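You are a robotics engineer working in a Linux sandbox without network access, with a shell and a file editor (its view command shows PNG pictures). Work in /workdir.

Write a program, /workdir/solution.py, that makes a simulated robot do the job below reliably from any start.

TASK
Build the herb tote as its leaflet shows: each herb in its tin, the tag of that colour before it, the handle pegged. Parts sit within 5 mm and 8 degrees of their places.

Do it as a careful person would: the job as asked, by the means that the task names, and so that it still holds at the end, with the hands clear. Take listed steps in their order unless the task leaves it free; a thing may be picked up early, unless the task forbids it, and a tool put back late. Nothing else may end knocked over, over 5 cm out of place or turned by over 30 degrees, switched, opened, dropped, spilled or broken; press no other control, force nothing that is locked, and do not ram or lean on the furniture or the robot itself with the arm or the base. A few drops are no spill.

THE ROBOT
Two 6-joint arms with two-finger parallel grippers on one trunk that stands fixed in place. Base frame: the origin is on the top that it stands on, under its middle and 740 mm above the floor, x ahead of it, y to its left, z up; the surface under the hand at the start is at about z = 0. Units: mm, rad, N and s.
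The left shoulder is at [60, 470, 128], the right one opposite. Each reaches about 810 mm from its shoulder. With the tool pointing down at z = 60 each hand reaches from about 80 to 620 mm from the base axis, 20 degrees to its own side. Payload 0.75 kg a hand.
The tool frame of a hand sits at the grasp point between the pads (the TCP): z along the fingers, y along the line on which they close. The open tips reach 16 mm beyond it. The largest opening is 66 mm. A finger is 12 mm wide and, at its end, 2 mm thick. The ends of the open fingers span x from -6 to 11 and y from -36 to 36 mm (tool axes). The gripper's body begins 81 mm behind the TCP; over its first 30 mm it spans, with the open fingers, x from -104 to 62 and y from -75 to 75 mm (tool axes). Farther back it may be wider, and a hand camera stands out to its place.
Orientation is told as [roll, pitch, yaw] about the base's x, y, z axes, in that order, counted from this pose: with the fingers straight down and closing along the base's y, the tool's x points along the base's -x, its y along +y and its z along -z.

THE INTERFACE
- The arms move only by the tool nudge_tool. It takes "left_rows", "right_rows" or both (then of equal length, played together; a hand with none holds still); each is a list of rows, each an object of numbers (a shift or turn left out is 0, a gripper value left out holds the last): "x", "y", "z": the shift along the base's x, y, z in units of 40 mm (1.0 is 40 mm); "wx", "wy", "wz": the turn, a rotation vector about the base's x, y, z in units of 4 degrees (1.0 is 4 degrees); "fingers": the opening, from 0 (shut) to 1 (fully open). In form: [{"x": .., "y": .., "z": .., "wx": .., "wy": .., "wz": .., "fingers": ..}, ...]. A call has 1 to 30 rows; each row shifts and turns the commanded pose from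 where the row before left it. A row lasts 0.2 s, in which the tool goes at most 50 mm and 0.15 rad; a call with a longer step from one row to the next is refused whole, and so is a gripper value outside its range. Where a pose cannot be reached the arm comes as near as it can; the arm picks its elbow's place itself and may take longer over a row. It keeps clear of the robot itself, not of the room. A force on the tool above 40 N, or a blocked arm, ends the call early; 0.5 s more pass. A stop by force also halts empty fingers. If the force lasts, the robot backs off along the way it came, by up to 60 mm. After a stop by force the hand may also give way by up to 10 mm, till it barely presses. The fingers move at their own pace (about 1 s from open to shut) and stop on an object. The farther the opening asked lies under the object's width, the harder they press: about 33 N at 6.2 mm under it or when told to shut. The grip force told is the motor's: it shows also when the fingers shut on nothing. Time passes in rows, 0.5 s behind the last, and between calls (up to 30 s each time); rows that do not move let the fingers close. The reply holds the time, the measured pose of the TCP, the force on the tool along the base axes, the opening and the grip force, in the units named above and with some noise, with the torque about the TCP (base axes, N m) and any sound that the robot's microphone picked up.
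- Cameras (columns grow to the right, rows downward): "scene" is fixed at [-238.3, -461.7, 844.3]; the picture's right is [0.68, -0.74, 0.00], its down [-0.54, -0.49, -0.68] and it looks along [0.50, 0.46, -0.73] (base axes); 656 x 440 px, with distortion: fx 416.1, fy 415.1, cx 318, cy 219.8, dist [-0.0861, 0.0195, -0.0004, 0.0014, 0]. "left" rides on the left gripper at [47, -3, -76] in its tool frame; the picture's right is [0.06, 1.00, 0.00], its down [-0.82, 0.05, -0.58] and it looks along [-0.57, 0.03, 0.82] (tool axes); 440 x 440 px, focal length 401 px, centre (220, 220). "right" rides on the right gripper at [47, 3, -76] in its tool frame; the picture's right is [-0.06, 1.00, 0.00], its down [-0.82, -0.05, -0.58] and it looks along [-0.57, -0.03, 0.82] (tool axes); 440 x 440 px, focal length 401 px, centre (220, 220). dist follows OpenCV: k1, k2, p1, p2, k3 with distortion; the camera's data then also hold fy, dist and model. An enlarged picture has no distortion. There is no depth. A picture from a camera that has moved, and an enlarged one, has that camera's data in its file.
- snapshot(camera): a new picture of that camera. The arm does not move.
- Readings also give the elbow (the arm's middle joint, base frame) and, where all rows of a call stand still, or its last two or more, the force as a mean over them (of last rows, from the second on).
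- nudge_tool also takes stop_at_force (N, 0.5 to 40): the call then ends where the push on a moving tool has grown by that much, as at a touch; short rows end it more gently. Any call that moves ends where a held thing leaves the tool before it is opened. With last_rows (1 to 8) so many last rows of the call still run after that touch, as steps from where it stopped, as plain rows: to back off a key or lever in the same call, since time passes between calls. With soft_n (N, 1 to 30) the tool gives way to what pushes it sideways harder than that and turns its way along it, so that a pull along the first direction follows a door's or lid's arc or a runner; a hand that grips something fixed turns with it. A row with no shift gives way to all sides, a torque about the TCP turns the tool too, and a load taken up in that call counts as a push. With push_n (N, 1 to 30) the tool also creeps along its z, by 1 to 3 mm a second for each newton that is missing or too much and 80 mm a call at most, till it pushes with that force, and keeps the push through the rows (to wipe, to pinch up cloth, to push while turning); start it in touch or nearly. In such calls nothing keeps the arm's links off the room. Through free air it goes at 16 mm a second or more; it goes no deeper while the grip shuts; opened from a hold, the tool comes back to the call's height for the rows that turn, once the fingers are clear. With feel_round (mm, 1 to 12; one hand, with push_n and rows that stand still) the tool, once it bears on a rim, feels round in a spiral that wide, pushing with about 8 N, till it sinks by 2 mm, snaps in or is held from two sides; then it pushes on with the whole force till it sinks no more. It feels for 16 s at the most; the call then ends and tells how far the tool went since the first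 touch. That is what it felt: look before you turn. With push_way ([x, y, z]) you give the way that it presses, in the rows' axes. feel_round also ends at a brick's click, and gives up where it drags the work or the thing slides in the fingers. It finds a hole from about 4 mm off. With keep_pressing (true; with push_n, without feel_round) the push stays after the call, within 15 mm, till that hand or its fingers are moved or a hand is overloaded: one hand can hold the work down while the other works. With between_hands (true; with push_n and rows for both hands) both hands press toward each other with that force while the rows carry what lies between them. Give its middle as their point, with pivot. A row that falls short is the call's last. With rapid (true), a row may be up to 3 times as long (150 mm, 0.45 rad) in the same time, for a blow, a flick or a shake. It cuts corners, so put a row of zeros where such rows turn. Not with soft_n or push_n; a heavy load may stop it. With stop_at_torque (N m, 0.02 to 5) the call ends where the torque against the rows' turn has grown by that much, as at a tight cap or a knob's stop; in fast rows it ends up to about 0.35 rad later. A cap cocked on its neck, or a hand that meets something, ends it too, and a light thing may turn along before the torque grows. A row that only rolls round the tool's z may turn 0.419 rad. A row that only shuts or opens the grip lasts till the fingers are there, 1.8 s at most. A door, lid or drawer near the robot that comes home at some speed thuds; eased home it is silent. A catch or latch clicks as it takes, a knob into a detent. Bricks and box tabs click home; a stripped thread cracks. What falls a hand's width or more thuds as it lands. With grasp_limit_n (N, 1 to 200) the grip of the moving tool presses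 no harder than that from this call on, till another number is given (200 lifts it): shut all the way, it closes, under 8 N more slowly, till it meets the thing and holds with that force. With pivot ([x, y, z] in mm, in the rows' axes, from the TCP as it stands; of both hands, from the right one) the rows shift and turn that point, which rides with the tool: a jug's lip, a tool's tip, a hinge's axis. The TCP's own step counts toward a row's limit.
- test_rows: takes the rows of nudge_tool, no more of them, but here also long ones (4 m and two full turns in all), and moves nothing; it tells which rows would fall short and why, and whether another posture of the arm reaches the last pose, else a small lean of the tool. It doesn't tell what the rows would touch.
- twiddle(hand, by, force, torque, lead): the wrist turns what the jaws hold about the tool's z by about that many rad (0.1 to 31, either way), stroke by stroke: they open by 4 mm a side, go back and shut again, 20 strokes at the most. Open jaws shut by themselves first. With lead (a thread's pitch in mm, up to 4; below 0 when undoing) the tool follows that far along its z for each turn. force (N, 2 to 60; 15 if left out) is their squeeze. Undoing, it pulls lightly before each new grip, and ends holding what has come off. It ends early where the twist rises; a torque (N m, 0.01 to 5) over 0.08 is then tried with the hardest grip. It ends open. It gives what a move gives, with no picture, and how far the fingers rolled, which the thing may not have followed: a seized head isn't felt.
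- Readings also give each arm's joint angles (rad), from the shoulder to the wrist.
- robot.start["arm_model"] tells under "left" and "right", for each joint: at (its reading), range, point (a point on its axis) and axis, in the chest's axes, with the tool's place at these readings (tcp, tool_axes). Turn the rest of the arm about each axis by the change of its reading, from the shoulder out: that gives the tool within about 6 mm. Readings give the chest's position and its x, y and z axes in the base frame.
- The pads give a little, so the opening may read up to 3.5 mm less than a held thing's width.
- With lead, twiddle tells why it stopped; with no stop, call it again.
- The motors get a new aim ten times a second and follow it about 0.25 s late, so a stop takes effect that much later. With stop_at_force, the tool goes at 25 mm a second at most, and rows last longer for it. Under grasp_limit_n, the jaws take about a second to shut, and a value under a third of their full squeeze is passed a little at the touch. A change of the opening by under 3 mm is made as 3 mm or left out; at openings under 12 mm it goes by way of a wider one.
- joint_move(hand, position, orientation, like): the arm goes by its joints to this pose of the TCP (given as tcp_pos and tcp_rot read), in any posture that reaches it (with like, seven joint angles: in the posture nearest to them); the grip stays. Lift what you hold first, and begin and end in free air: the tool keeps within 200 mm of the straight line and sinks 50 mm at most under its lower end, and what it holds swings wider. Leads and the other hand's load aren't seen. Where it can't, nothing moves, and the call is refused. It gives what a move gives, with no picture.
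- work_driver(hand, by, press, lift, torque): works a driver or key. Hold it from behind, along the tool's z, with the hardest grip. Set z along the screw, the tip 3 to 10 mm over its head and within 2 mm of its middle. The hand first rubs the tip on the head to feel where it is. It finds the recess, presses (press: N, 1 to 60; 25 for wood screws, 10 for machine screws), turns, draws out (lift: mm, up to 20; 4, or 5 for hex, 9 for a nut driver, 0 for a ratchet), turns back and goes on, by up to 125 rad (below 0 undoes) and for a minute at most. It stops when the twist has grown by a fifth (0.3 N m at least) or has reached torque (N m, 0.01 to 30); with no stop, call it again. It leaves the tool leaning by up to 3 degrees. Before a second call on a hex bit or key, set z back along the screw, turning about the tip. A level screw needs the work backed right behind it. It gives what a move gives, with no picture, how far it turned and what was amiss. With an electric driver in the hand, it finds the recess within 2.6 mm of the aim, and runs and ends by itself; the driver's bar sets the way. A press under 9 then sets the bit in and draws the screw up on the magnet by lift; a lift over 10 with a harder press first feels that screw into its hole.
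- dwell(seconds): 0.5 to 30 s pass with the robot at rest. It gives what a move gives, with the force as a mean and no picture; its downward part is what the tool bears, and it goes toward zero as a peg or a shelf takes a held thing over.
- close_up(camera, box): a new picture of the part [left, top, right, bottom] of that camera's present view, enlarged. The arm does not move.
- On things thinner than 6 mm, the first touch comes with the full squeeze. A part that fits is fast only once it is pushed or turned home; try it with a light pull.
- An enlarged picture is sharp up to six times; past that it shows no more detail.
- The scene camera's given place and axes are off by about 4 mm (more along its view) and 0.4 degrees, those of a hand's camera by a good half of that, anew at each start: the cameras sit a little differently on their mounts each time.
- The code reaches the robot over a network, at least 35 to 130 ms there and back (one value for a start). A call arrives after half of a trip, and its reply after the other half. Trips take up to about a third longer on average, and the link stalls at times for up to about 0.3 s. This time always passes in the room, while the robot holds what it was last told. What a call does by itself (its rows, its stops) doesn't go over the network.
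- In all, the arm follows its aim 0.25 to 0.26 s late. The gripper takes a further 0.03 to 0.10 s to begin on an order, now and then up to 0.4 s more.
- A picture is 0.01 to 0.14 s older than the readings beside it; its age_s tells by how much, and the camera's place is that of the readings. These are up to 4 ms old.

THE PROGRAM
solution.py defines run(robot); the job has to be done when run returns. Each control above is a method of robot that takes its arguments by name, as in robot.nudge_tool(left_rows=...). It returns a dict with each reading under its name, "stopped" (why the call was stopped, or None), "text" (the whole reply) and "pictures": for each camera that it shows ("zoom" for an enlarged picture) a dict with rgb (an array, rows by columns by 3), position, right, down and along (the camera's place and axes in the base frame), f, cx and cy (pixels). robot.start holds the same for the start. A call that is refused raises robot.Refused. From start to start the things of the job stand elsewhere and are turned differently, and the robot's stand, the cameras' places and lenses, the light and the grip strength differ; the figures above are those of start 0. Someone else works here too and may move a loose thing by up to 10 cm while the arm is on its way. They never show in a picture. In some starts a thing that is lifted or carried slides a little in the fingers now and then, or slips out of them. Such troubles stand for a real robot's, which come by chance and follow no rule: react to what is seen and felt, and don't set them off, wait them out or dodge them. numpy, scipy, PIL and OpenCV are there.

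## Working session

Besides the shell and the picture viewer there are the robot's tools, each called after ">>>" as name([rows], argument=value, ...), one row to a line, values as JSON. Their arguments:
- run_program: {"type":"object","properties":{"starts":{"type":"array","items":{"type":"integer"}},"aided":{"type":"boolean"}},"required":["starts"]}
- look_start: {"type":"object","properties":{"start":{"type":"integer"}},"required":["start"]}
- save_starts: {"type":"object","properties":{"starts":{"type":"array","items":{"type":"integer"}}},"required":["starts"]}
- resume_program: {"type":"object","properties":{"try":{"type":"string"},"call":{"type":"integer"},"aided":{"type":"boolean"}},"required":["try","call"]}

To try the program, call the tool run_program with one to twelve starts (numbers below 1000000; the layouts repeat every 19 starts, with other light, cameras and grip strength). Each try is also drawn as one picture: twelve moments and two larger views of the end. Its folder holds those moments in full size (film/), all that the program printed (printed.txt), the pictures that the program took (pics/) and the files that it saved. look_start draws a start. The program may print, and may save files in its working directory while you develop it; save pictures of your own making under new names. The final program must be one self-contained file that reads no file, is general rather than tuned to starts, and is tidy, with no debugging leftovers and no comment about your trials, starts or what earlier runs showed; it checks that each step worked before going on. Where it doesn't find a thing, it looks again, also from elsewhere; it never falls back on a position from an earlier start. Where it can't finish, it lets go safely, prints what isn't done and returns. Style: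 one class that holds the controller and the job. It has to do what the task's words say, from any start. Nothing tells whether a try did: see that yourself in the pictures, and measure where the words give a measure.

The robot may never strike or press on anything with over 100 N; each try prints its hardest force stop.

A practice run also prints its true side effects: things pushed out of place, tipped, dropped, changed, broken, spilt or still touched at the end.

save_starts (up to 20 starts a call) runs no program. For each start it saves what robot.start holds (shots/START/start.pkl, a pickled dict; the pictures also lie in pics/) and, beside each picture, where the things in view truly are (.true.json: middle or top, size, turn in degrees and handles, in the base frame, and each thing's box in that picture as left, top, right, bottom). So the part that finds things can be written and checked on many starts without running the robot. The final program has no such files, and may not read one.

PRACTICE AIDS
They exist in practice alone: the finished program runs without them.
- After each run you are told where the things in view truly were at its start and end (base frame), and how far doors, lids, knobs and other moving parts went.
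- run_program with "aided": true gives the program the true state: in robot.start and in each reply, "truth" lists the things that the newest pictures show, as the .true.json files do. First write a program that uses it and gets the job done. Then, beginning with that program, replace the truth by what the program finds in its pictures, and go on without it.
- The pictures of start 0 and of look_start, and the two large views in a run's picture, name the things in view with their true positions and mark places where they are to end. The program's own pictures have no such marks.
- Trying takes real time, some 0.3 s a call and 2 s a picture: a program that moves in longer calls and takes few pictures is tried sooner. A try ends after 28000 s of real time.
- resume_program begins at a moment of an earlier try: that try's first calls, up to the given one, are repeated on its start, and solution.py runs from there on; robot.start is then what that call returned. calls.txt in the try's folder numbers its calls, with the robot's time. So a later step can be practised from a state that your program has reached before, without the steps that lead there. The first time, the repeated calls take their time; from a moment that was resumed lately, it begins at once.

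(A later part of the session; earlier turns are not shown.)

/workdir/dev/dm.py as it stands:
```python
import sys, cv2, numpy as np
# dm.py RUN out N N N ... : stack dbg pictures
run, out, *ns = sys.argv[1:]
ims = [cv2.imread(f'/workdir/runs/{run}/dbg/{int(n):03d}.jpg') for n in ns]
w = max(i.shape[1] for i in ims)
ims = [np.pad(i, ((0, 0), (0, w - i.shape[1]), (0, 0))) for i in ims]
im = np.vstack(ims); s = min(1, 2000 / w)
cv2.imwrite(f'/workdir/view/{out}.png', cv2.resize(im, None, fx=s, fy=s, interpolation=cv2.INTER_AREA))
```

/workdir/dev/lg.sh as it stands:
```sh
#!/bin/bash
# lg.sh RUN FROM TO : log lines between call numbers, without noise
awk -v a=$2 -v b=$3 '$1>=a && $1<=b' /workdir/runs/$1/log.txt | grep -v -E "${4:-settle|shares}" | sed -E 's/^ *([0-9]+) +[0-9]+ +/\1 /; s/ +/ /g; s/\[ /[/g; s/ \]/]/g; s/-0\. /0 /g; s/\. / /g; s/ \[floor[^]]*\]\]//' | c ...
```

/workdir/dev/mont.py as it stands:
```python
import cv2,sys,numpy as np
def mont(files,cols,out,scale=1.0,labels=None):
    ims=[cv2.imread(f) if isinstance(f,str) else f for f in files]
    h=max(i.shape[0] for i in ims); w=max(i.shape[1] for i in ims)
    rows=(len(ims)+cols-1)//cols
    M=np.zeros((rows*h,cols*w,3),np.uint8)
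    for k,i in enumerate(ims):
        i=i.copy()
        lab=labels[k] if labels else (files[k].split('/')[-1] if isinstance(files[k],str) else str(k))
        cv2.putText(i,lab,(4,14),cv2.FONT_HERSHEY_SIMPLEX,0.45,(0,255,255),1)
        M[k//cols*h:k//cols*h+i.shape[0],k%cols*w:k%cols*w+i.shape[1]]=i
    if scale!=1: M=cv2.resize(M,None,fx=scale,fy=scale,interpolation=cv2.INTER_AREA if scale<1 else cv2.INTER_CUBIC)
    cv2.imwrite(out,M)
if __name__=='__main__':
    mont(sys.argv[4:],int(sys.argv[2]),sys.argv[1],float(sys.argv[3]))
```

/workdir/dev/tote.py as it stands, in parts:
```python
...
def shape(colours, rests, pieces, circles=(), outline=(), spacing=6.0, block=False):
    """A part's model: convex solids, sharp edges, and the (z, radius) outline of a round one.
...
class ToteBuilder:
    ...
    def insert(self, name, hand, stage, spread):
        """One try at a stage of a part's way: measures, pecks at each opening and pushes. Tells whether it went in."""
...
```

View /workdir/view/a.png

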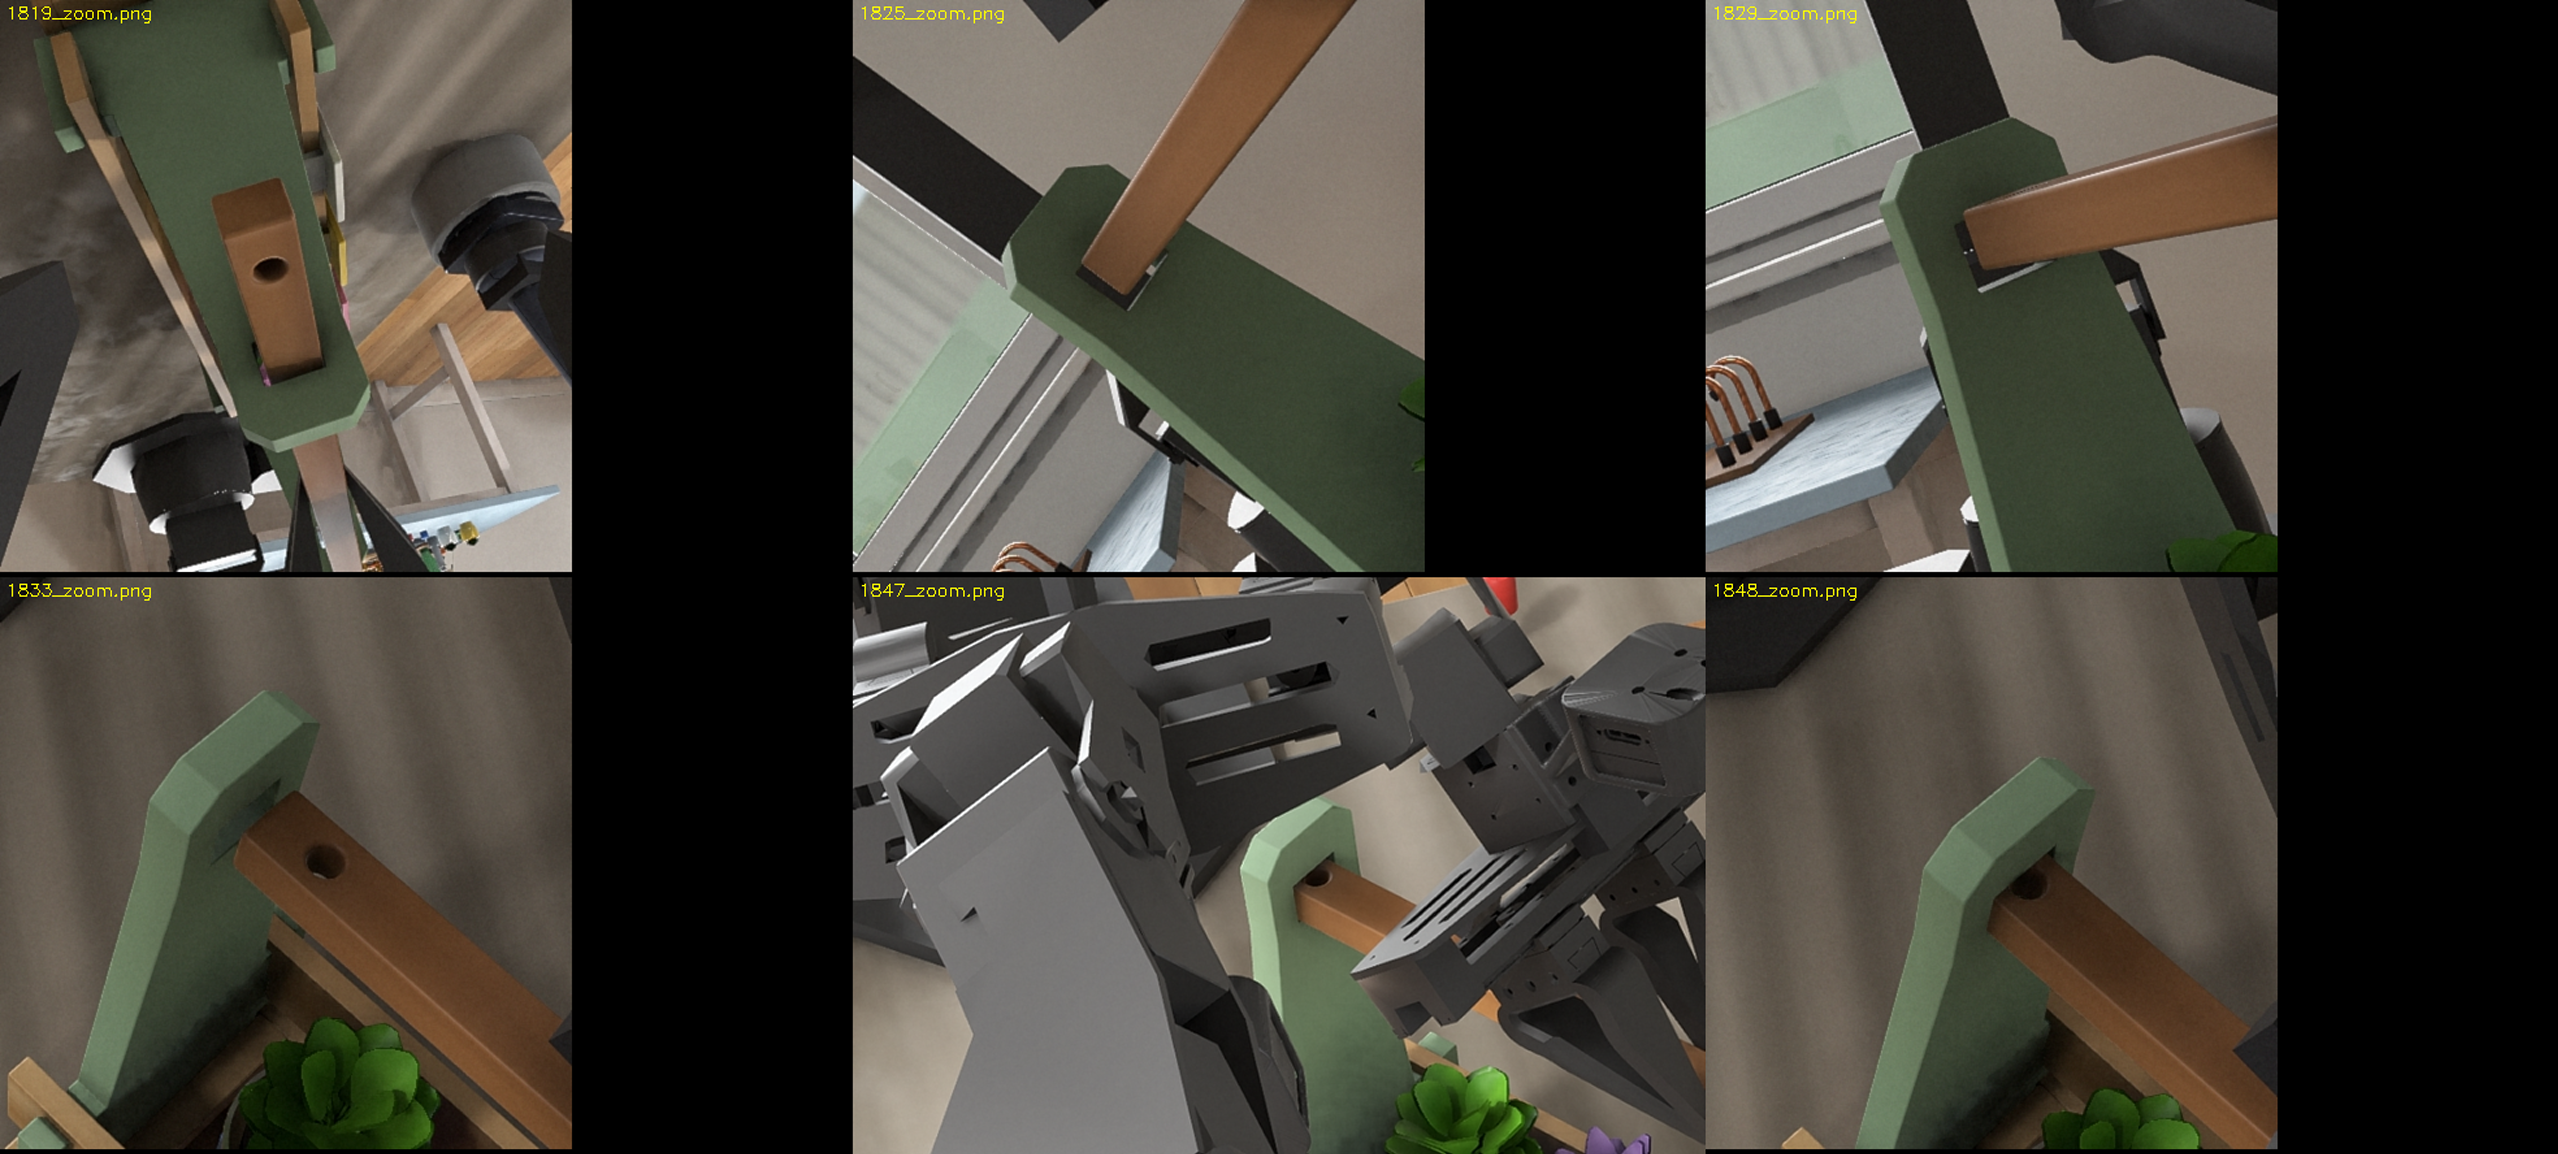

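```bash
cd /workdir; sed -n '1812,1822p' runs/020_start31/calls.txt; tail -2 runs/020_start31/calls.txt; tail -2 runs/020_start31/log.txt | cut -c1-100; ls runs/020_start31/pics | grep png | sort -n | tail -2; python3 - <<'E'
import glob,os
p=sorted(int(os.path.basename(f).split('_')[0]) for f in glob.glob('/workdir/runs/020_start31/pics/*zoom.png'))
c=[int(l.split()[0]) for l in open('/workdir/runs/020_start31/calls.txt') if 'close_up' in l]
print(len(p),len(c)); print([(a,b) for a,b in zip(c,p)][::60])
E
cat > dev/pic.py <<'E'
import sys,glob,os
sys.path.insert(0,'/workdir/dev')
from mont import mont
# pic.py RUN FROM TO cols scale : pictures between my call numbers
run,a,b=sys.argv[1],int(sys.argv[2]),int(sys.argv[3])
p=sorted(glob.glob(f'/workdir/runs/{run}/pics/*zoom.png'),key=lambda f:int(os.path.basename(f).split('_')[0]))
c=[int(l.split()[0]) for l in open(f'/workdir/runs/{run}/calls.txt') if 'close_up' in l]
pairs=[(n,f) for n,f in zip(c[-len(p):],p) if a<=n<=b]
import cv2
ims=[cv2.imread(f) for _,f in pairs]; ims=[i[:, (i.shape[1]-440)//2:][:, :440] if i.shape[0]==440 else i for i in ims]
mont(ims,int(sys.argv[4]),'/workdir/view/a.png',float(sys.argv[5]),[str(n) for n,_ in pairs]); print(len(pairs))
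E
```

```text
1812 3396.7 s nudge_tool
1813 3399.3 s nudge_tool
1814 3406.2 s nudge_tool
1815 3408.7 s nudge_tool
1816 3408.8 s close_up
1817 3408.9 s close_up
1818 3415.7 s nudge_tool
1819 3417.6 s nudge_tool
1820 3417.7 s close_up
1821 3420.7 s nudge_tool
1822 3420.8 s close_up
2038 3791.0 s nudge_tool
2039 3795.4 s nudge_tool
2035  157  < is_home False
2035  157  TROUBLE peg 1 it did not come to rest in its place
2109_zoom.png
2111_zoom.png
720 720
[(7, 10), (134, 165), (307, 349), (453, 501), (594, 647), (762, 820), (967, 1029), (1189, 1255), (1392, 1460), (1550, 1621), (1733, 1806), (1909, 1984)]
```

```bash
cd /workdir; python3 dev/pic.py 020_start31 1816 1851 5 0.9
```

```text
19
```

View /workdir/view/a.png

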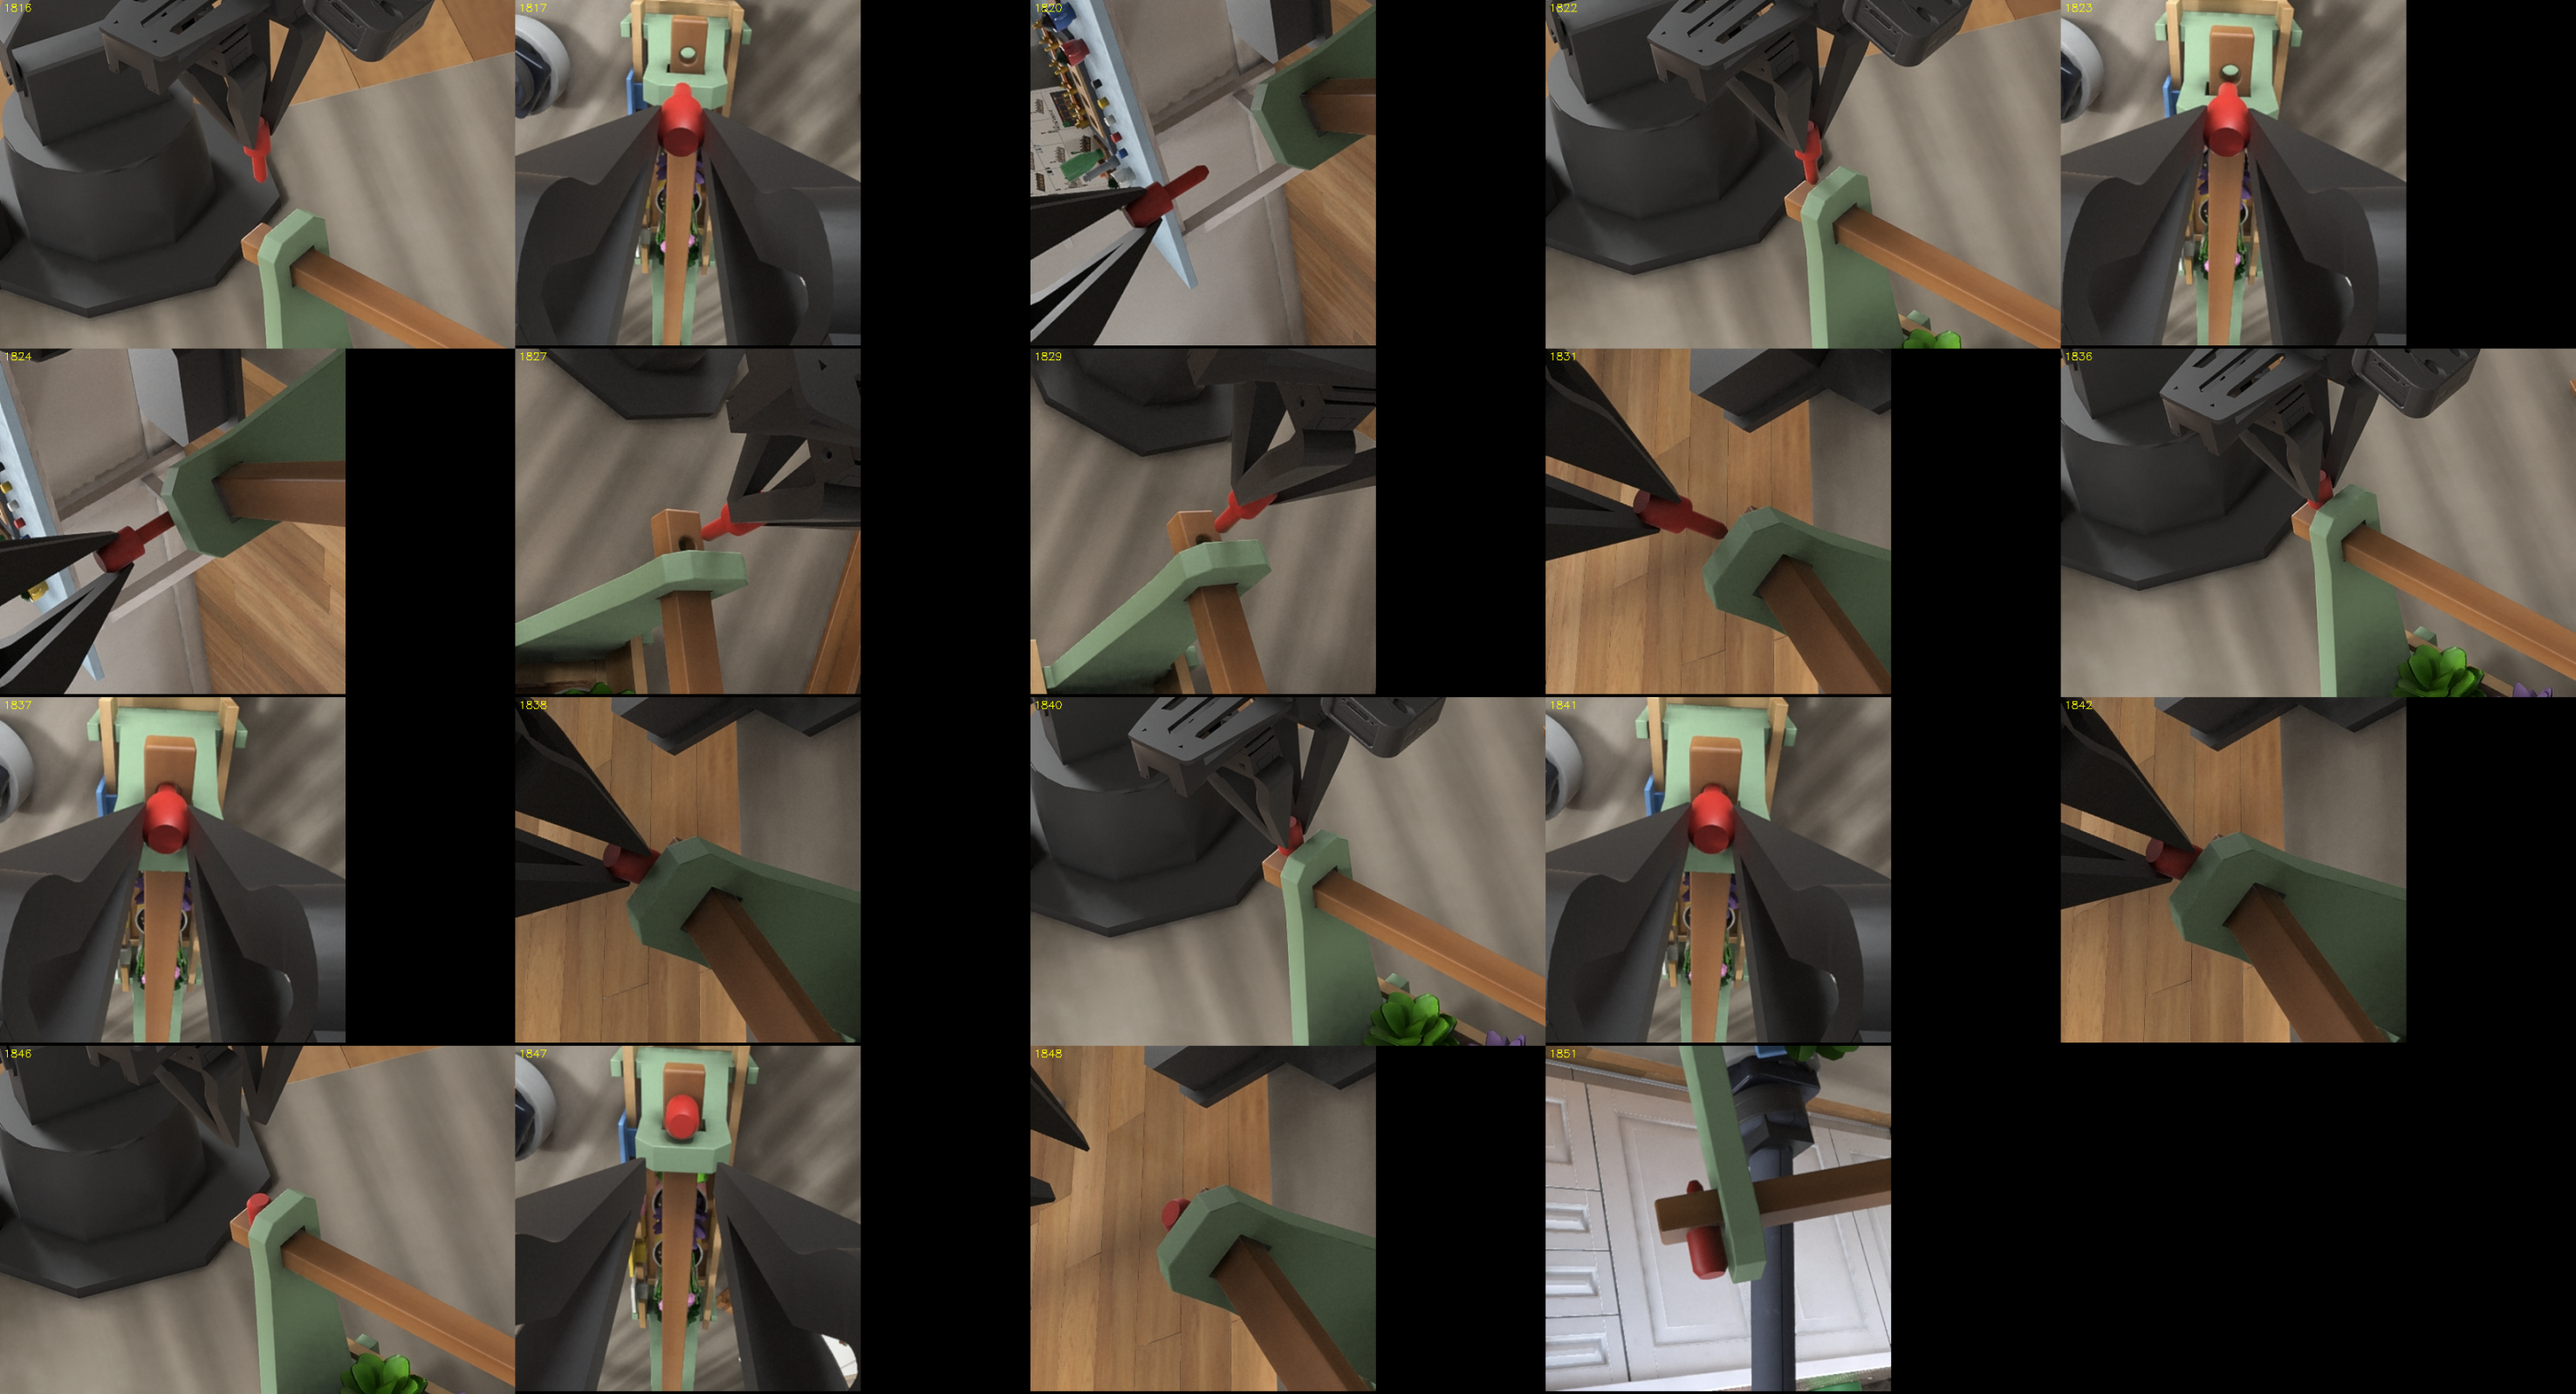

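```bash
cd /workdir; python3 - <<'E'
import glob,os,cv2,numpy as np
run='020_start31'
p=sorted(glob.glob(f'/workdir/runs/{run}/pics/*zoom.png'),key=lambda f:int(os.path.basename(f).split('_')[0]))
c=[int(l.split()[0]) for l in open(f'/workdir/runs/{run}/calls.txt') if 'close_up' in l]
d=dict(zip(c,p))
a=cv2.imread(d[1820])[180:320,100:240]; b=cv2.imread(d[1851])[160:320,120:280]; e=cv2.imread(d[1816]); e=e[130:250,380:500]
f=lambda i:np.clip(cv2.resize(i,(700,700),interpolation=cv2.INTER_CUBIC)*1.5,0,255).astype('uint8')
cv2.imwrite('view/a.png',np.hstack([f(a),f(b),f(e)]))
E
```

```text
(no output)
```

View /workdir/view/a.png

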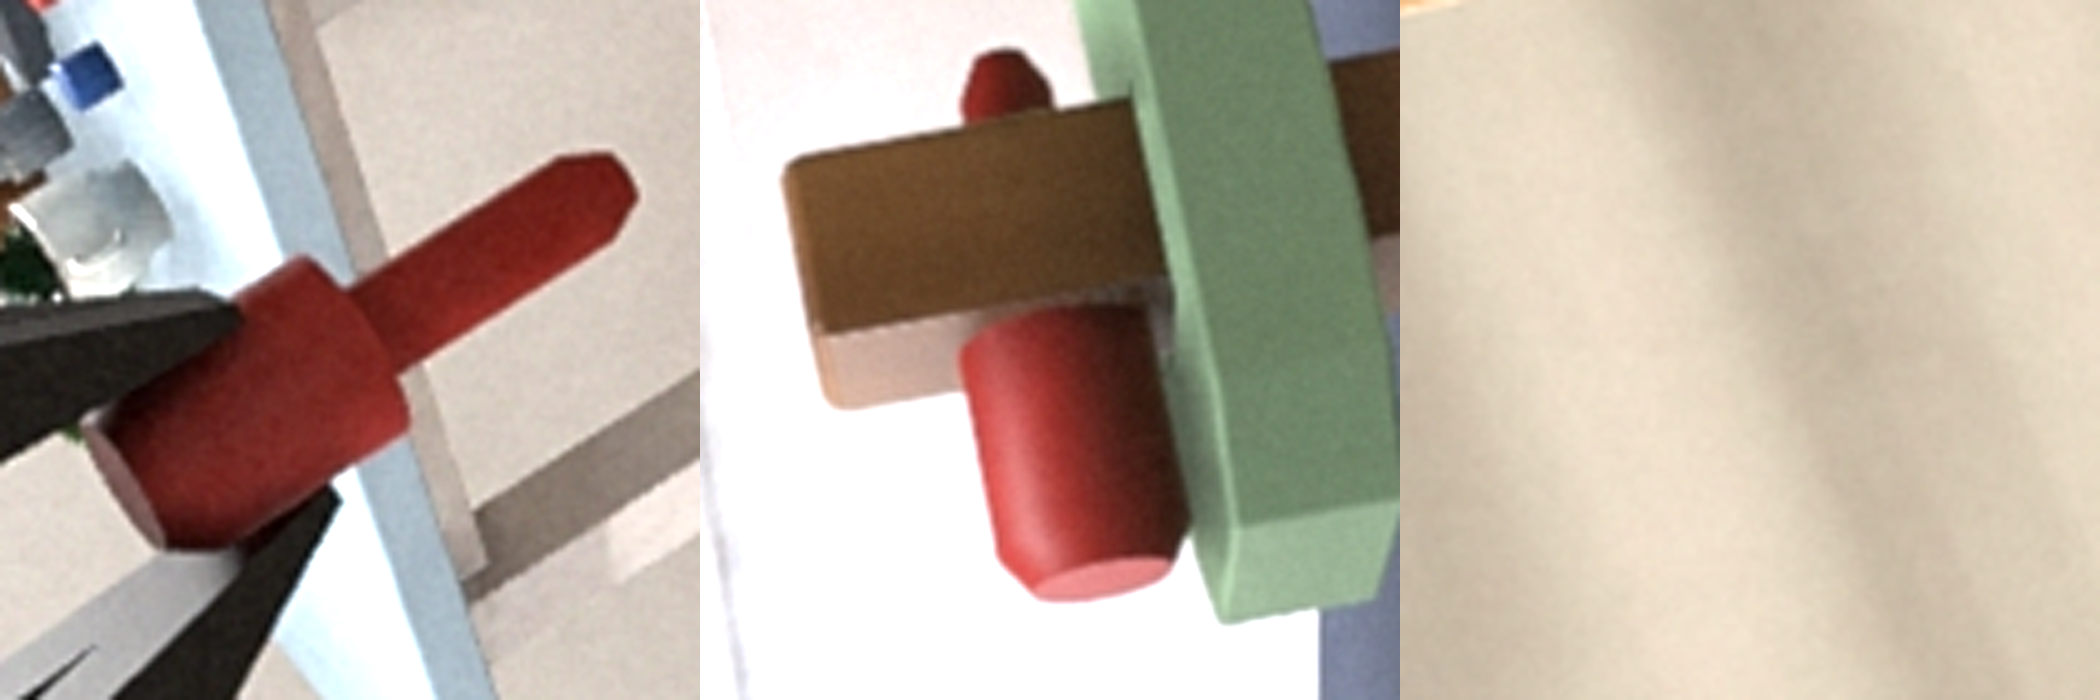

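```bash
cd /workdir; W=150 dev/lg.sh 020_start29 1592 1700 'settle|shares|fingers' | head -48; echo; grep -n -E '!!|TROUBLE|travel failed' runs/020_start36/log.txt | tail -14 | cut -c1-260
```

```text
1592 > put handle left
1595 fit#189 sl [handle s0.70 n101 d[0 -1.8 -0.5 -0.2 -0.1 -0.2]] [board 1 s0.00 n0 d[0 0 0 0 0 0.]] [board 2 s0.69 n135 d[-0.1 0.5 0 0.1 -0.1 -0.]]
1595 line_up handle = 1.43
1595 > insert handle left 0.40
1602 fit#190 slrr [handle s0.68 n255 d[-0.5 2.3 -0.6 0.2 -0.3 -0.4]] [board 1 s0.71 n15 d[-0.3 -0.6 0 0.3 -0.1 -0.]] [board 2 s0.65 n346 d[-0.6 1.7 0.
1602 line_up handle = 2.32
1606 peck [1.7 -6.9 -0.4] F [-3.4 5.4 -1.5]
1608 advance short -1.3 err [2.3 -1.4 0.1 -0.2 -0.3 -0.1] F [-0.3 0.1 0.5] w 16.9
1611 fit#191 slr [handle s0.58 n131 d[0.4 0.7 0 0.5 -0.3 0.]] [board 1 s0.00 n0 d[0 0 0 0 0 0.]] [board 2 s0.67 n253 d[1.6 -2.7 0.1 1.5 0.2 0.3]]
1611 fit#192 slr [handle s0.58 n134 d[0.3 0.6 -0.3 0.3 -0.8 -0.1]] [board 1 s0.00 n0 d[0 0 0 0 0 0.]] [board 2 s0.69 n249 d[2.1 -2 -0.2 1.6 0.1 0.5]]
1611 fit#193 slr [handle s0.56 n126 d[0.8 4.7 0.1 1.8 -1.4 0.9]] [board 1 s0.00 n0 d[0 0 0 0 0 0.]] [board 2 s0.62 n250 d[1 -2.3 0.1 1.6 0.3 1.]]
1619 advance short -0.4 err [0.7 -0.4 -0.1 0 -0.3 -0.2] F [-4.3 6.1 -2.7] w 16.9
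1622 fit#194 slr [handle s0.66 n165 d[0.5 -0.9 -0.3 0 -0.1 0.1]] [board 1 s0.00 n0 d[0 0 0 0 0 0.]] [board 2 s0.68 n219 d[-0.4 -0.1 0.2 0.3 -0.2 -0.1]
1622 < insert True
1622 > insert handle left 0.40
1633 fit#195 srrr [handle s0.67 n206 d[-0.1 2.6 0 -0.1 0.4 -0.1]] [board 1 s0.64 n268 d[-1.5 1.2 -1 -0.5 -0.2 -0.1]] [board 2 s0.00 n0 d[0 0 0 0 0 0.]
1633 fit#196 srrr [handle s0.67 n202 d[-0.4 4.8 -0.3 -0.2 0.7 -0.2]] [board 1 s0.66 n269 d[-2 1.7 -1.5 -0.5 -0.1 -0.2]] [board 2 s0.00 n0 d[0 0 0 0 0 
1633 fit#197 srrr [handle s0.68 n204 d[-1.1 6.3 -0.1 -0.4 0.9 -0.4]] [board 1 s0.65 n271 d[-2.4 2.2 -1.8 -0.5 -0.1 -0.1]] [board 2 s0.00 n0 d[0 0 0 0 
1633 line_up handle = 5.50
1644 peck [-1.1 5.5 -2.1] F [4.5 -8.2 0.6]
1647 advance short 3.3 err [-1.8 -3.3 -0.8 0 0.1 -0.1] F [4.6 -9.9 -1.3] w 16.9
1651 peck [1 5.5 -0.9] F [4.4 -8.5 -0.1]
1653 advance short 3.1 err [-1.5 -3.1 -0.9 -0.3 -0.1 -0.3] F [4.2 -10.1 -1.3] w 16.9
1657 peck [-1.3 5 -1.5] F [4.7 -8 1.3]
1660 advance short 2.1 err [-1.7 -2.1 0.7 -0.3 -0.3 -0.2] F [-2.4 2.6 -3.3] w 16.9
1662 fit#198 sr [handle s0.71 n90 d[0.5 0.3 -0.2 -0.3 0.3 -0.4]] [board 1 s0.61 n139 d[0.1 6 0 -2.7 0 0.]] [board 2 s0.00 n0 d[0 0 0 0 0 0.]]
1666 advance short 0.3 err [-0.3 -0.3 0.4 0 -0.5 -0.] F [3.7 -6.8 0.] w 16.9
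1668 fit#199 sr [handle s0.72 n67 d[0.4 0.2 -0.3 0 0.2 -0.3]] [board 1 s0.60 n144 d[-1.1 -1.8 0.1 1.1 -0.2 -0.]] [board 2 s0.00 n0 d[0 0 0 0 0 0.]]
1668 fit#200 sr [handle s0.72 n70 d[0 0.7 -0.2 0 0.5 -0.2]] [board 1 s0.62 n142 d[-1 -0.7 0 1.2 -0.3 -0.1]] [board 2 s0.00 n0 d[0 0 0 0 0 0.]]
1668 < insert True
1668 > let_go left
1671 > is_home handle
1682 fit#201 slrlll [handle s0.56 n832 d[0.6 0.3 0.5 0.4 0 -0.3]] [board 1 s0.68 n487 d[1.8 -1.6 0.6 1.7 0.2 0.]] [board 2 s0.61 n557 d[-1 3 -1.1 -1.7
1682 fit#202 slrlll [handle s0.56 n834 d[0.5 2.7 0.4 0.5 0 -0.3]] [board 1 s0.69 n487 d[2 -1.3 0.5 1.7 0.2 0.]] [board 2 s0.61 n556 d[-1.1 3.4 -1.3 -1
1682 fit#203 slrlll [handle s0.56 n838 d[0.6 2.9 0.3 0.5 0 -0.3]] [board 1 s0.69 n487 d[2.1 -1 0.4 1.8 0.1 0.]] [board 2 s0.61 n553 d[-1.1 3.5 -1.6 -1
1682 misfit handle = 0.86 0.01
1682 < is_home True
1682 CHECKPOINT handle 1682
1682 > locate peg 1
1688 fit#204 slrl [peg 1 s0.67 n114 d[0.1 -0.2 0.3 -0.3 0.3 0.]]
1688 misfit peg 1 = 195.09 0.01
1688 plan peg 1 (3.9, ['left w14 at[0 0 33.] z[-0.2 -0.8 -0.5]'])
1688 > pick peg 1 left 
1694 fit#205 l [peg 1 s0.72 n49 d[-0.2 -0.4 0.1 1.1 -0.1 -0.]]
1696 fit#206 l [peg 1 s0.71 n49 d[0.1 -0.2 -3.1 -0.6 0.2 0.]]

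958:2009  141   !! nudge_tool stopped in row 10 (left hand): the force on the tool passed its limit at 42 N (the readings are from after the stop) (hand on the other arm); the commanded pose is now the measured one stopped in row 10 (left hand): the force on t
959:2009  141   travel failed left [0.3, -0.5, 1.6, 0.0, 1.7, 0.0] clear [-0.8 25. ]
960:2010  141   !! nudge_tool stopped in row 18 (right hand): the arm was blocked (hand on the other arm); the commanded pose is now the measured one stopped in row 18 (right hand): the arm was blocked (hand on the other arm); the commanded pose is now the mea
961:2010  141   travel failed right [0.45, -0.26, 2.34, 1.84, 1.14, 1.0] clear [-1.3 25. ]
962:2011  141   !! nudge_tool stopped in row 25 (right hand): the arm was blocked (hand on the other arm); the commanded pose is now the measured one stopped in row 25 (right hand): the arm was blocked (hand on the other arm); the commanded pose is now the mea
963:2011  141   travel failed right [0.45, -0.26, 2.34, 1.84, 1.14, 1.0] clear [-0.5 25. ]
964:2011  141  TROUBLE peg 2 no free way was found
967:2012  142   !! nudge_tool stopped in row 19 (left hand): the arm was blocked (hand on the other arm); the commanded pose is now the measured one stopped in row 19 (left hand): the arm was blocked (hand on the other arm); the commanded pose is now the measu
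968:2012  142   travel failed left [0.3, -0.5, 1.6, 0.0, 1.7, 0.0] clear [-0.6 25. ]
969:2013  142   !! nudge_tool stopped in row 14 (right hand): the force on the tool passed its limit at 40 N (the readings are from after the stop) (hand on the other arm); the commanded pose is now the measured one stopped in row 14 (right hand): the force on
970:2013  142   travel failed right [0.45, -0.26, 2.34, 1.84, 1.14, 1.0] clear [ 8.7 25. ]
974:2025  143  TROUBLE peg 2 it was lost from sight
977:2025  149  TROUBLE peg 2 no way to hold it was found
1015:2142  153  TROUBLE peg 1 it did not come to rest in its place
```

```bash
cd /workdir; grep -E 'shares parsley|TROUBLE' runs/020_start21/log.txt | cut -c1-80 | tail -22; grep -h -E 'shares' runs/020_start*/log.txt | awk '{print $4,$5,$6,$7}' | sort | awk '{a[$1]=a[$1]" "$2"/"$3} END{for(k in a)print k,a[k]}' | cut -c1-700
```

```text
 774   92   shares parsley 0.78 0.91 0.82
 775   92  TROUBLE parsley it has moved
 788   93   shares parsley 0.85 0.93 0.86
 791   93   shares parsley 0.76 0.84 0.76
 793   93   shares parsley 0.59 0.71 0.57
 794   93  TROUBLE parsley it has moved
 807   94   shares parsley 0.85 0.90 0.83
 810   94   shares parsley 0.79 0.88 0.77
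 812   94   shares parsley 0.67 0.82 0.62
 813   94  TROUBLE parsley it has moved
 828   95   shares parsley 0.85 0.93 0.85
 832   95   shares parsley 0.75 0.88 0.77
 833   95  TROUBLE parsley it has moved
 847   96   shares parsley 0.81 0.90 0.81
 849   96   shares parsley 0.81 0.89 0.80
 851   96   shares parsley 0.66 0.88 0.64
 852   96  TROUBLE parsley it has moved
basil  0.71/0.71 0.73/0.73 0.73/0.79 0.77/0.77 0.80/0.85 0.82/0.82 0.82/0.92 0.84/0.92 0.86/0.92 0.87/0.89 0.89/0.94 0.90/0.90 0.90/0.94 0.93/0.95 0.94/0.99 0.95/0.99 0.98/0.98 0.98/0.98 0.99/1.00
sage  0.79/0.79 0.84/0.84 0.85/0.88 0.88/0.88 0.89/0.90 0.90/0.90 0.92/0.92 0.93/0.95 0.96/0.99
peg  1/0.99 1/1.00 1/1.00 2/0.86 2/0.88 2/0.89 2/0.93 2/0.98 2/1.00 2/None
parsley  0.59/0.71 0.63/0.63 0.63/0.79 0.66/0.88 0.67/0.82 0.68/0.83 0.70/0.70 0.70/0.70 0.70/0.74 0.74/0.80 0.75/0.88 0.76/0.84 0.77/0.79 0.78/0.91 0.79/0.88 0.80/0.87 0.81/0.88 0.81/0.89 0.81/0.90 0.82/0.84 0.84/0.87 0.85/0.90 0.85/0.93 0.85/0.93 0.86/0.92 0.88/0.90 0.88/0.95 0.88/0.98 0.89/0.94 0.91/0.91 0.91/0.93 0.91/0.93 0.92/0.97 0.92/0.98 0.93/0.97 0.93/0.97 0.93/0.99 0.94/0.98 0.97/0.99 0.98/0.98
chives  0.57/0.69 0.60/0.64 0.66/0.75 0.66/0.76 0.67/0.71 0.67/0.72 0.73/0.73 0.73/0.75 0.75/0.78 0.76/0.77 0.76/0.85 0.78/0.86 0.82/0.87 0.83/0.83 0.83/0.85 0.83/0.91 0.85/0.85 0.86/0.92 0.87/0.91 0.87/0.93 0.92/0.92
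```

```bash
cd /workdir; W=140 dev/lg.sh 020_start36 1960 2009 'settle|shares|fingers' | tail -22; grep -n "def rest" -A14 src/35_survey.py; grep -n "def rise" -A22 src/35_survey.py; python3 dev/pic.py 020_start36 1996 2016 5 0.7
```

```text
1961 fit#214 slrl [peg 1 s0.83 n98 d[0.2 0.3 -3.4 -0.6 0.7 0.]] [handle s0.68 n222 d[-0.1 0.4 1 0 0 0.1]]
1961 misfit peg 1 = 4.50 0.02
1961 < is_home False
1961 TROUBLE peg 1 it did not come to rest in its place
1961 > locate peg 2
1966 fit#215 srl [peg 2 s0.76 n100 d[0 -0.2 0.1 1.8 -0.4 -0.]]
1966 misfit peg 2 = 433.57 0.03
1966 plan peg 2 (12.8, ['left w14 at[0 0 33.] z[0 0 -1.]', 'right w14 at[0 0 33.] z[-1 -0.3 -0.]'])
1966 > pick peg 2 left 
1972 fit#216 l [peg 2 s0.70 n20 d[0 -0.9 0.3 -1 0.1 -0.]]
1976 fit#217 l [peg 2 s0.80 n38 d[-0.1 -0.7 0.2 -1.9 0 -0.]]
1983 advance short -1.2 err [1.5 0.9 -1.3 0.2 0 -0.1] F [0.9 -1.1 2.2] w 30.0
1987 > hand_over peg 2 right [182.7 -8.1 324.8]
1993 fit#218 slr [peg 2 s0.67 n113 d[0.1 -1 -2.5 0.1 -0.5 0.4]]
1999 fit#219 r [peg 2 s0.72 n35 d[-0.2 0.2 0.4 0.4 0 -0.2]]
2001 fit#220 r [peg 2 s0.71 n34 d[0 0 -0.1 0.1 -0.3 0.2]]
2004 advance short 0.0 err [-0.7 -0.5 0.5 0.1 0 0.2] F [-2.5 -3.7 -1.] w 30.0
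2005 > let_go left
2007 !! nudge_tool None heard: thud
2008 > put peg 2 right
2009 !! nudge_tool stopped in row 10 (left hand): the force on the tool passed its limit at 42 N (the readings are from after the stop) (han
2009 travel failed left [0.3, -0.5, 1.6, 0.0, 1.7, 0.0] clear [-0.8 25.]
3:    def rest(self, hand):
4-        """Takes an empty hand out of the way."""
5-        if hand not in self.held and np.abs(self.joints(hand) - REST[hand]).max() > 0.1:
6-            self.travel(hand, REST[hand])
7-
8-    def rise(self):
9-        """Brings both hands from their start to above all that may stand on the table."""
10-        for hand in HANDS:
11-            raised = self.joints(hand) + np.outer(np.arange(0.1, 0.7, 0.05), [0, -1, 0.1, 0, 0.4, 0])
12-            high = self.tool(hand, raised)[:, 2, 3] > 335
13-            self.follow(hand, [raised[high.argmax() if high.any() else -1]])
14-        self.room = list(UNSEEN)
15-        for hand in HANDS:
16-            self.rest(hand)
17-
8:    def rise(self):
9-        """Brings both hands from their start to above all that may stand on the table."""
10-        for hand in HANDS:
11-            raised = self.joints(hand) + np.outer(np.arange(0.1, 0.7, 0.05), [0, -1, 0.1, 0, 0.4, 0])
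12-            high = self.tool(hand, raised)[:, 2, 3] > 335
13-            self.follow(hand, [raised[high.argmax() if high.any() else -1]])
14-        self.room = list(UNSEEN)
15-        for hand in HANDS:
16-            self.rest(hand)
17-
18-    def table_pictures(self, scatter=0.0):
19-        """Pictures of the whole table: from above by both hands, and by the fixed camera in enlarged windows."""
20-        views = []
21-        for hand in HANDS:
22-            world, balls = self.obstacles(hand), hand_balls(FULL_OPENING)
23-            spots = SURVEY * [1, SIDE[hand], 1, 1, SIDE[hand]] + scatter * self.random.uniform(-1, 1, SURVEY.shape)
24-            for spot in spots:
25-                q = self.aiming(hand, spot[:3], np.r_[spot[3:], 0], np.radians(np.arange(-180, 180, 10)))
26-                q = q[(self.leeway(hand, q) > 0.03) & (self.clearance(hand, q, world, balls) > 15)]
27-                if len(q) and self.travel(hand, q[np.argmin(np.abs(q - self.joints(hand)) @ SWING)]):
28-                    views.append(self.look(hand))
29-            self.rest(hand)
30-        patch = box((-165, 165), (-125, 125), (0, 60))
4
```

View /workdir/view/a.png

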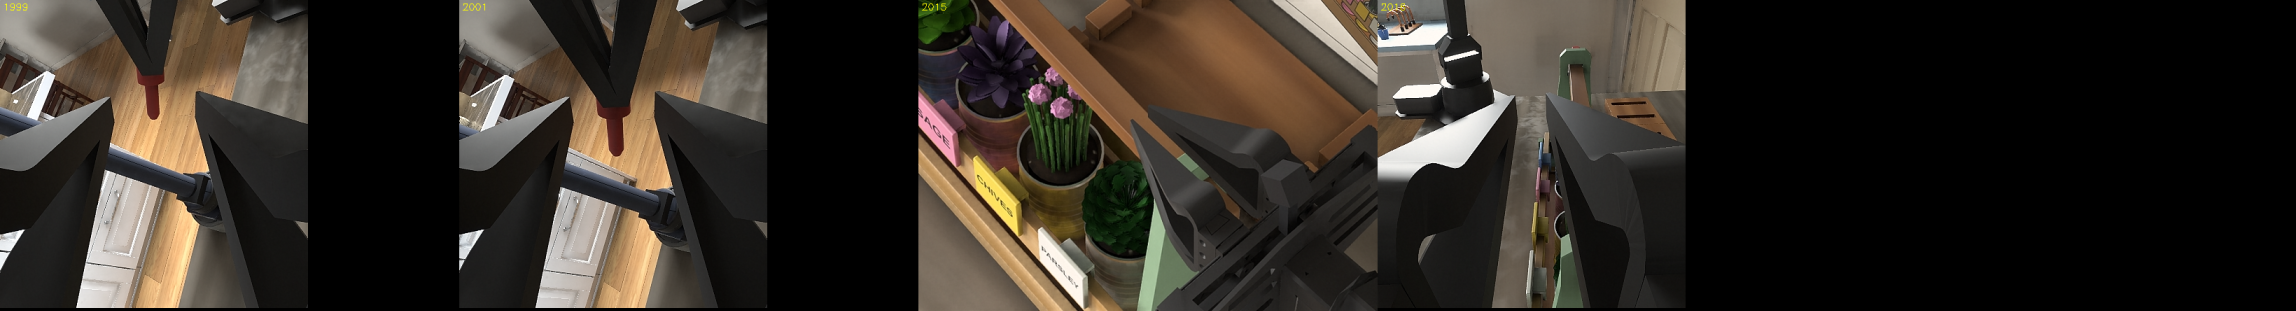

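```bash
cd /workdir; n=$(grep -m1 'TROUBLE blue tag' runs/020_start22/log.txt | awk '{print $1}'); W=190 dev/lg.sh 020_start22 $((n-32)) $((n+25)) 'settle|shares|fingers' | head -40;  n=$(grep -m1 'TROUBLE slat' runs/020_start27/log.txt | awk '{print $1}'); W=190 dev/lg.sh 020_start27 $((n-32)) $((n+3)) 'settle|shares|fingers' | head -30
```

```text
1223 peck [-0.8 -0.5 -7.2] F [-1.8 -6.2 0.3]
1223 advance short -2.2 err [0 0.2 -2.2 -0.6 -0.1 1.3] F [-1.8 -6.2 0.3] w 2.7
1226 fit#139 slr [blue tag s0.72 n169 d[0 -0.1 0.5 -0.7 -0.2 0.8]] [slat 2 s0.79 n114 d[0.3 -0.4 0.1 0.1 0.2 0.1]]
1234 peck [-1 -0.9 -8.5] F [-1.4 -4.2 0.9]
1234 advance short -3.5 err [0 0.1 -3.5 -0.1 0.1 -0.] F [-1.4 -4.2 0.9] w 2.7
1237 fit#140 slr [blue tag s0.72 n164 d[0.3 -0.4 0 0 0 0.3]] [slat 2 s0.78 n110 d[0.1 -0.1 0.2 -0.1 0 -0.1]]
1237 advance short 0.0 err [-0.6 -0.8 0 -0.3 0 0.2] F 0 w 2.7
1240 fit#141 slr [blue tag s0.72 n165 d[0.1 -0.1 0.1 0 -0.1 0.1]] [slat 2 s0.79 n109 d[0 0 0.2 -0.1 0 -0.1]]
1240 < insert True
1240 > let_go right
1243 > is_home blue tag
1250 fit#142 slrll [blue tag s0.73 n388 d[-1.3 -2.8 0.5 -0.3 -1.3 -0.]] [slat 2 s0.79 n292 d[0.1 0.7 -0.3 0 0 -0.1]]
1250 misfit blue tag = 3.82 0.02
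1250 < is_home False
1250 TROUBLE blue tag it did not come to rest in its place
1250 > locate pink tag
1264 find pink tag = True
1264 misfit pink tag = 191.97 1.82
1264 plan pink tag (7.6, ['left w44 at[0 -2 0.] z[0 0.9 0.3]', 'right w3 at[0 -2 15.] z[-0.2 0 -1.]'])
1264 > pick pink tag left 
1269 fit#143 l [pink tag s0.89 n71 d[-0.1 -0.4 0.3 0.5 -0.2 0.1]]
1271 fit#144 l [pink tag s0.87 n56 d[-0.1 -0.4 -0.4 0 -0.1 -0.1]]
856 peck [-0.5 2.5 -5.2] [-0.9 2.2 -8.1] F [-1 0.9 1.2]
856 advance short -1.1 err [0 -0.3 -1.1 0.7 -0.1 -0.1] F [-1 0.9 1.2] w 7.1
858 fit#120 sr [slat 1 s0.76 n226 d[-0.3 0.2 -1.1 -0.2 0.1 0.1]] [board 1 s0.68 n252 d[0.3 0 -0.5 0.1 0 -0.]] [board 2 s0.66 n263 d[0.2 0 -0.2 -0.1 -0.1 -0.3]]
863 peck [-0.6 1.4 -6.2] [-0.8 1.3 -9.6] F [-0.6 0.8 1.8]
863 advance short -2.2 err [0.2 -0.3 -2.2 0.5 0.4 -0.] F [-0.6 0.8 1.8] w 7.1
865 fit#121 sr [slat 1 s0.74 n206 d[0.2 0 0.8 -0.6 -0.4 0.1]] [board 1 s0.69 n245 d[0.3 0.1 -0.4 -0.1 0.1 -0.]] [board 2 s0.68 n253 d[0.2 -0.3 -0.2 0 0.1 -0.1]]
865 advance short 0.8 err [-0.7 1.4 0.8 0 -0.1 0.] F 0 w 7.1
867 fit#122 sr [slat 1 s0.75 n207 d[0.3 -0.2 0 -0.1 -0.1 0.]] [board 1 s0.68 n244 d[0.2 -0.1 -0.2 0 0 -0.]] [board 2 s0.68 n253 d[0.1 -0.1 -0.1 -0.1 0 -0.1]]
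867 < insert True
867 > let_go left
870 > is_home slat 1
882 fit#123 slrlll [slat 1 s0.36 n930 d[-1.2 -0.5 3 -0.3 -0.1 -0.2]] [board 1 s0.63 n488 d[-1.2 -1.2 0 0.2 -0.1 0.1]] [board 2 s0.59 n516 d[-1.2 -0.2 -0.1 0 0.2 0.6]]
882 fit#124 slrlll [slat 1 s0.40 n928 d[-4 2.5 4.5 -0.3 0.6 -0.2]] [board 1 s0.63 n484 d[-1.8 -1.3 0.1 0.1 0 0.]] [board 2 s0.60 n507 d[-1.7 -0.4 -0.3 0 0.3 0.7]]
882 fit#125 slrlll [slat 1 s0.75 n928 d[-1.8 -0.9 13.2 0 0.5 -0.]] [board 1 s0.66 n486 d[-1.6 -1.4 0.5 0.1 0 0.]] [board 2 s0.63 n520 d[-1.6 -0.9 -0.1 0.1 0.2 0.8]]
882 misfit slat 1 = 13.00 0.01
882 < is_home False
882 TROUBLE slat 1 it did not come to rest in its place
882 > locate slat 2
```

```bash
cd /workdir; python3 dev/dm.py 020_start22 a 141 142
```

```text
(no output)
```

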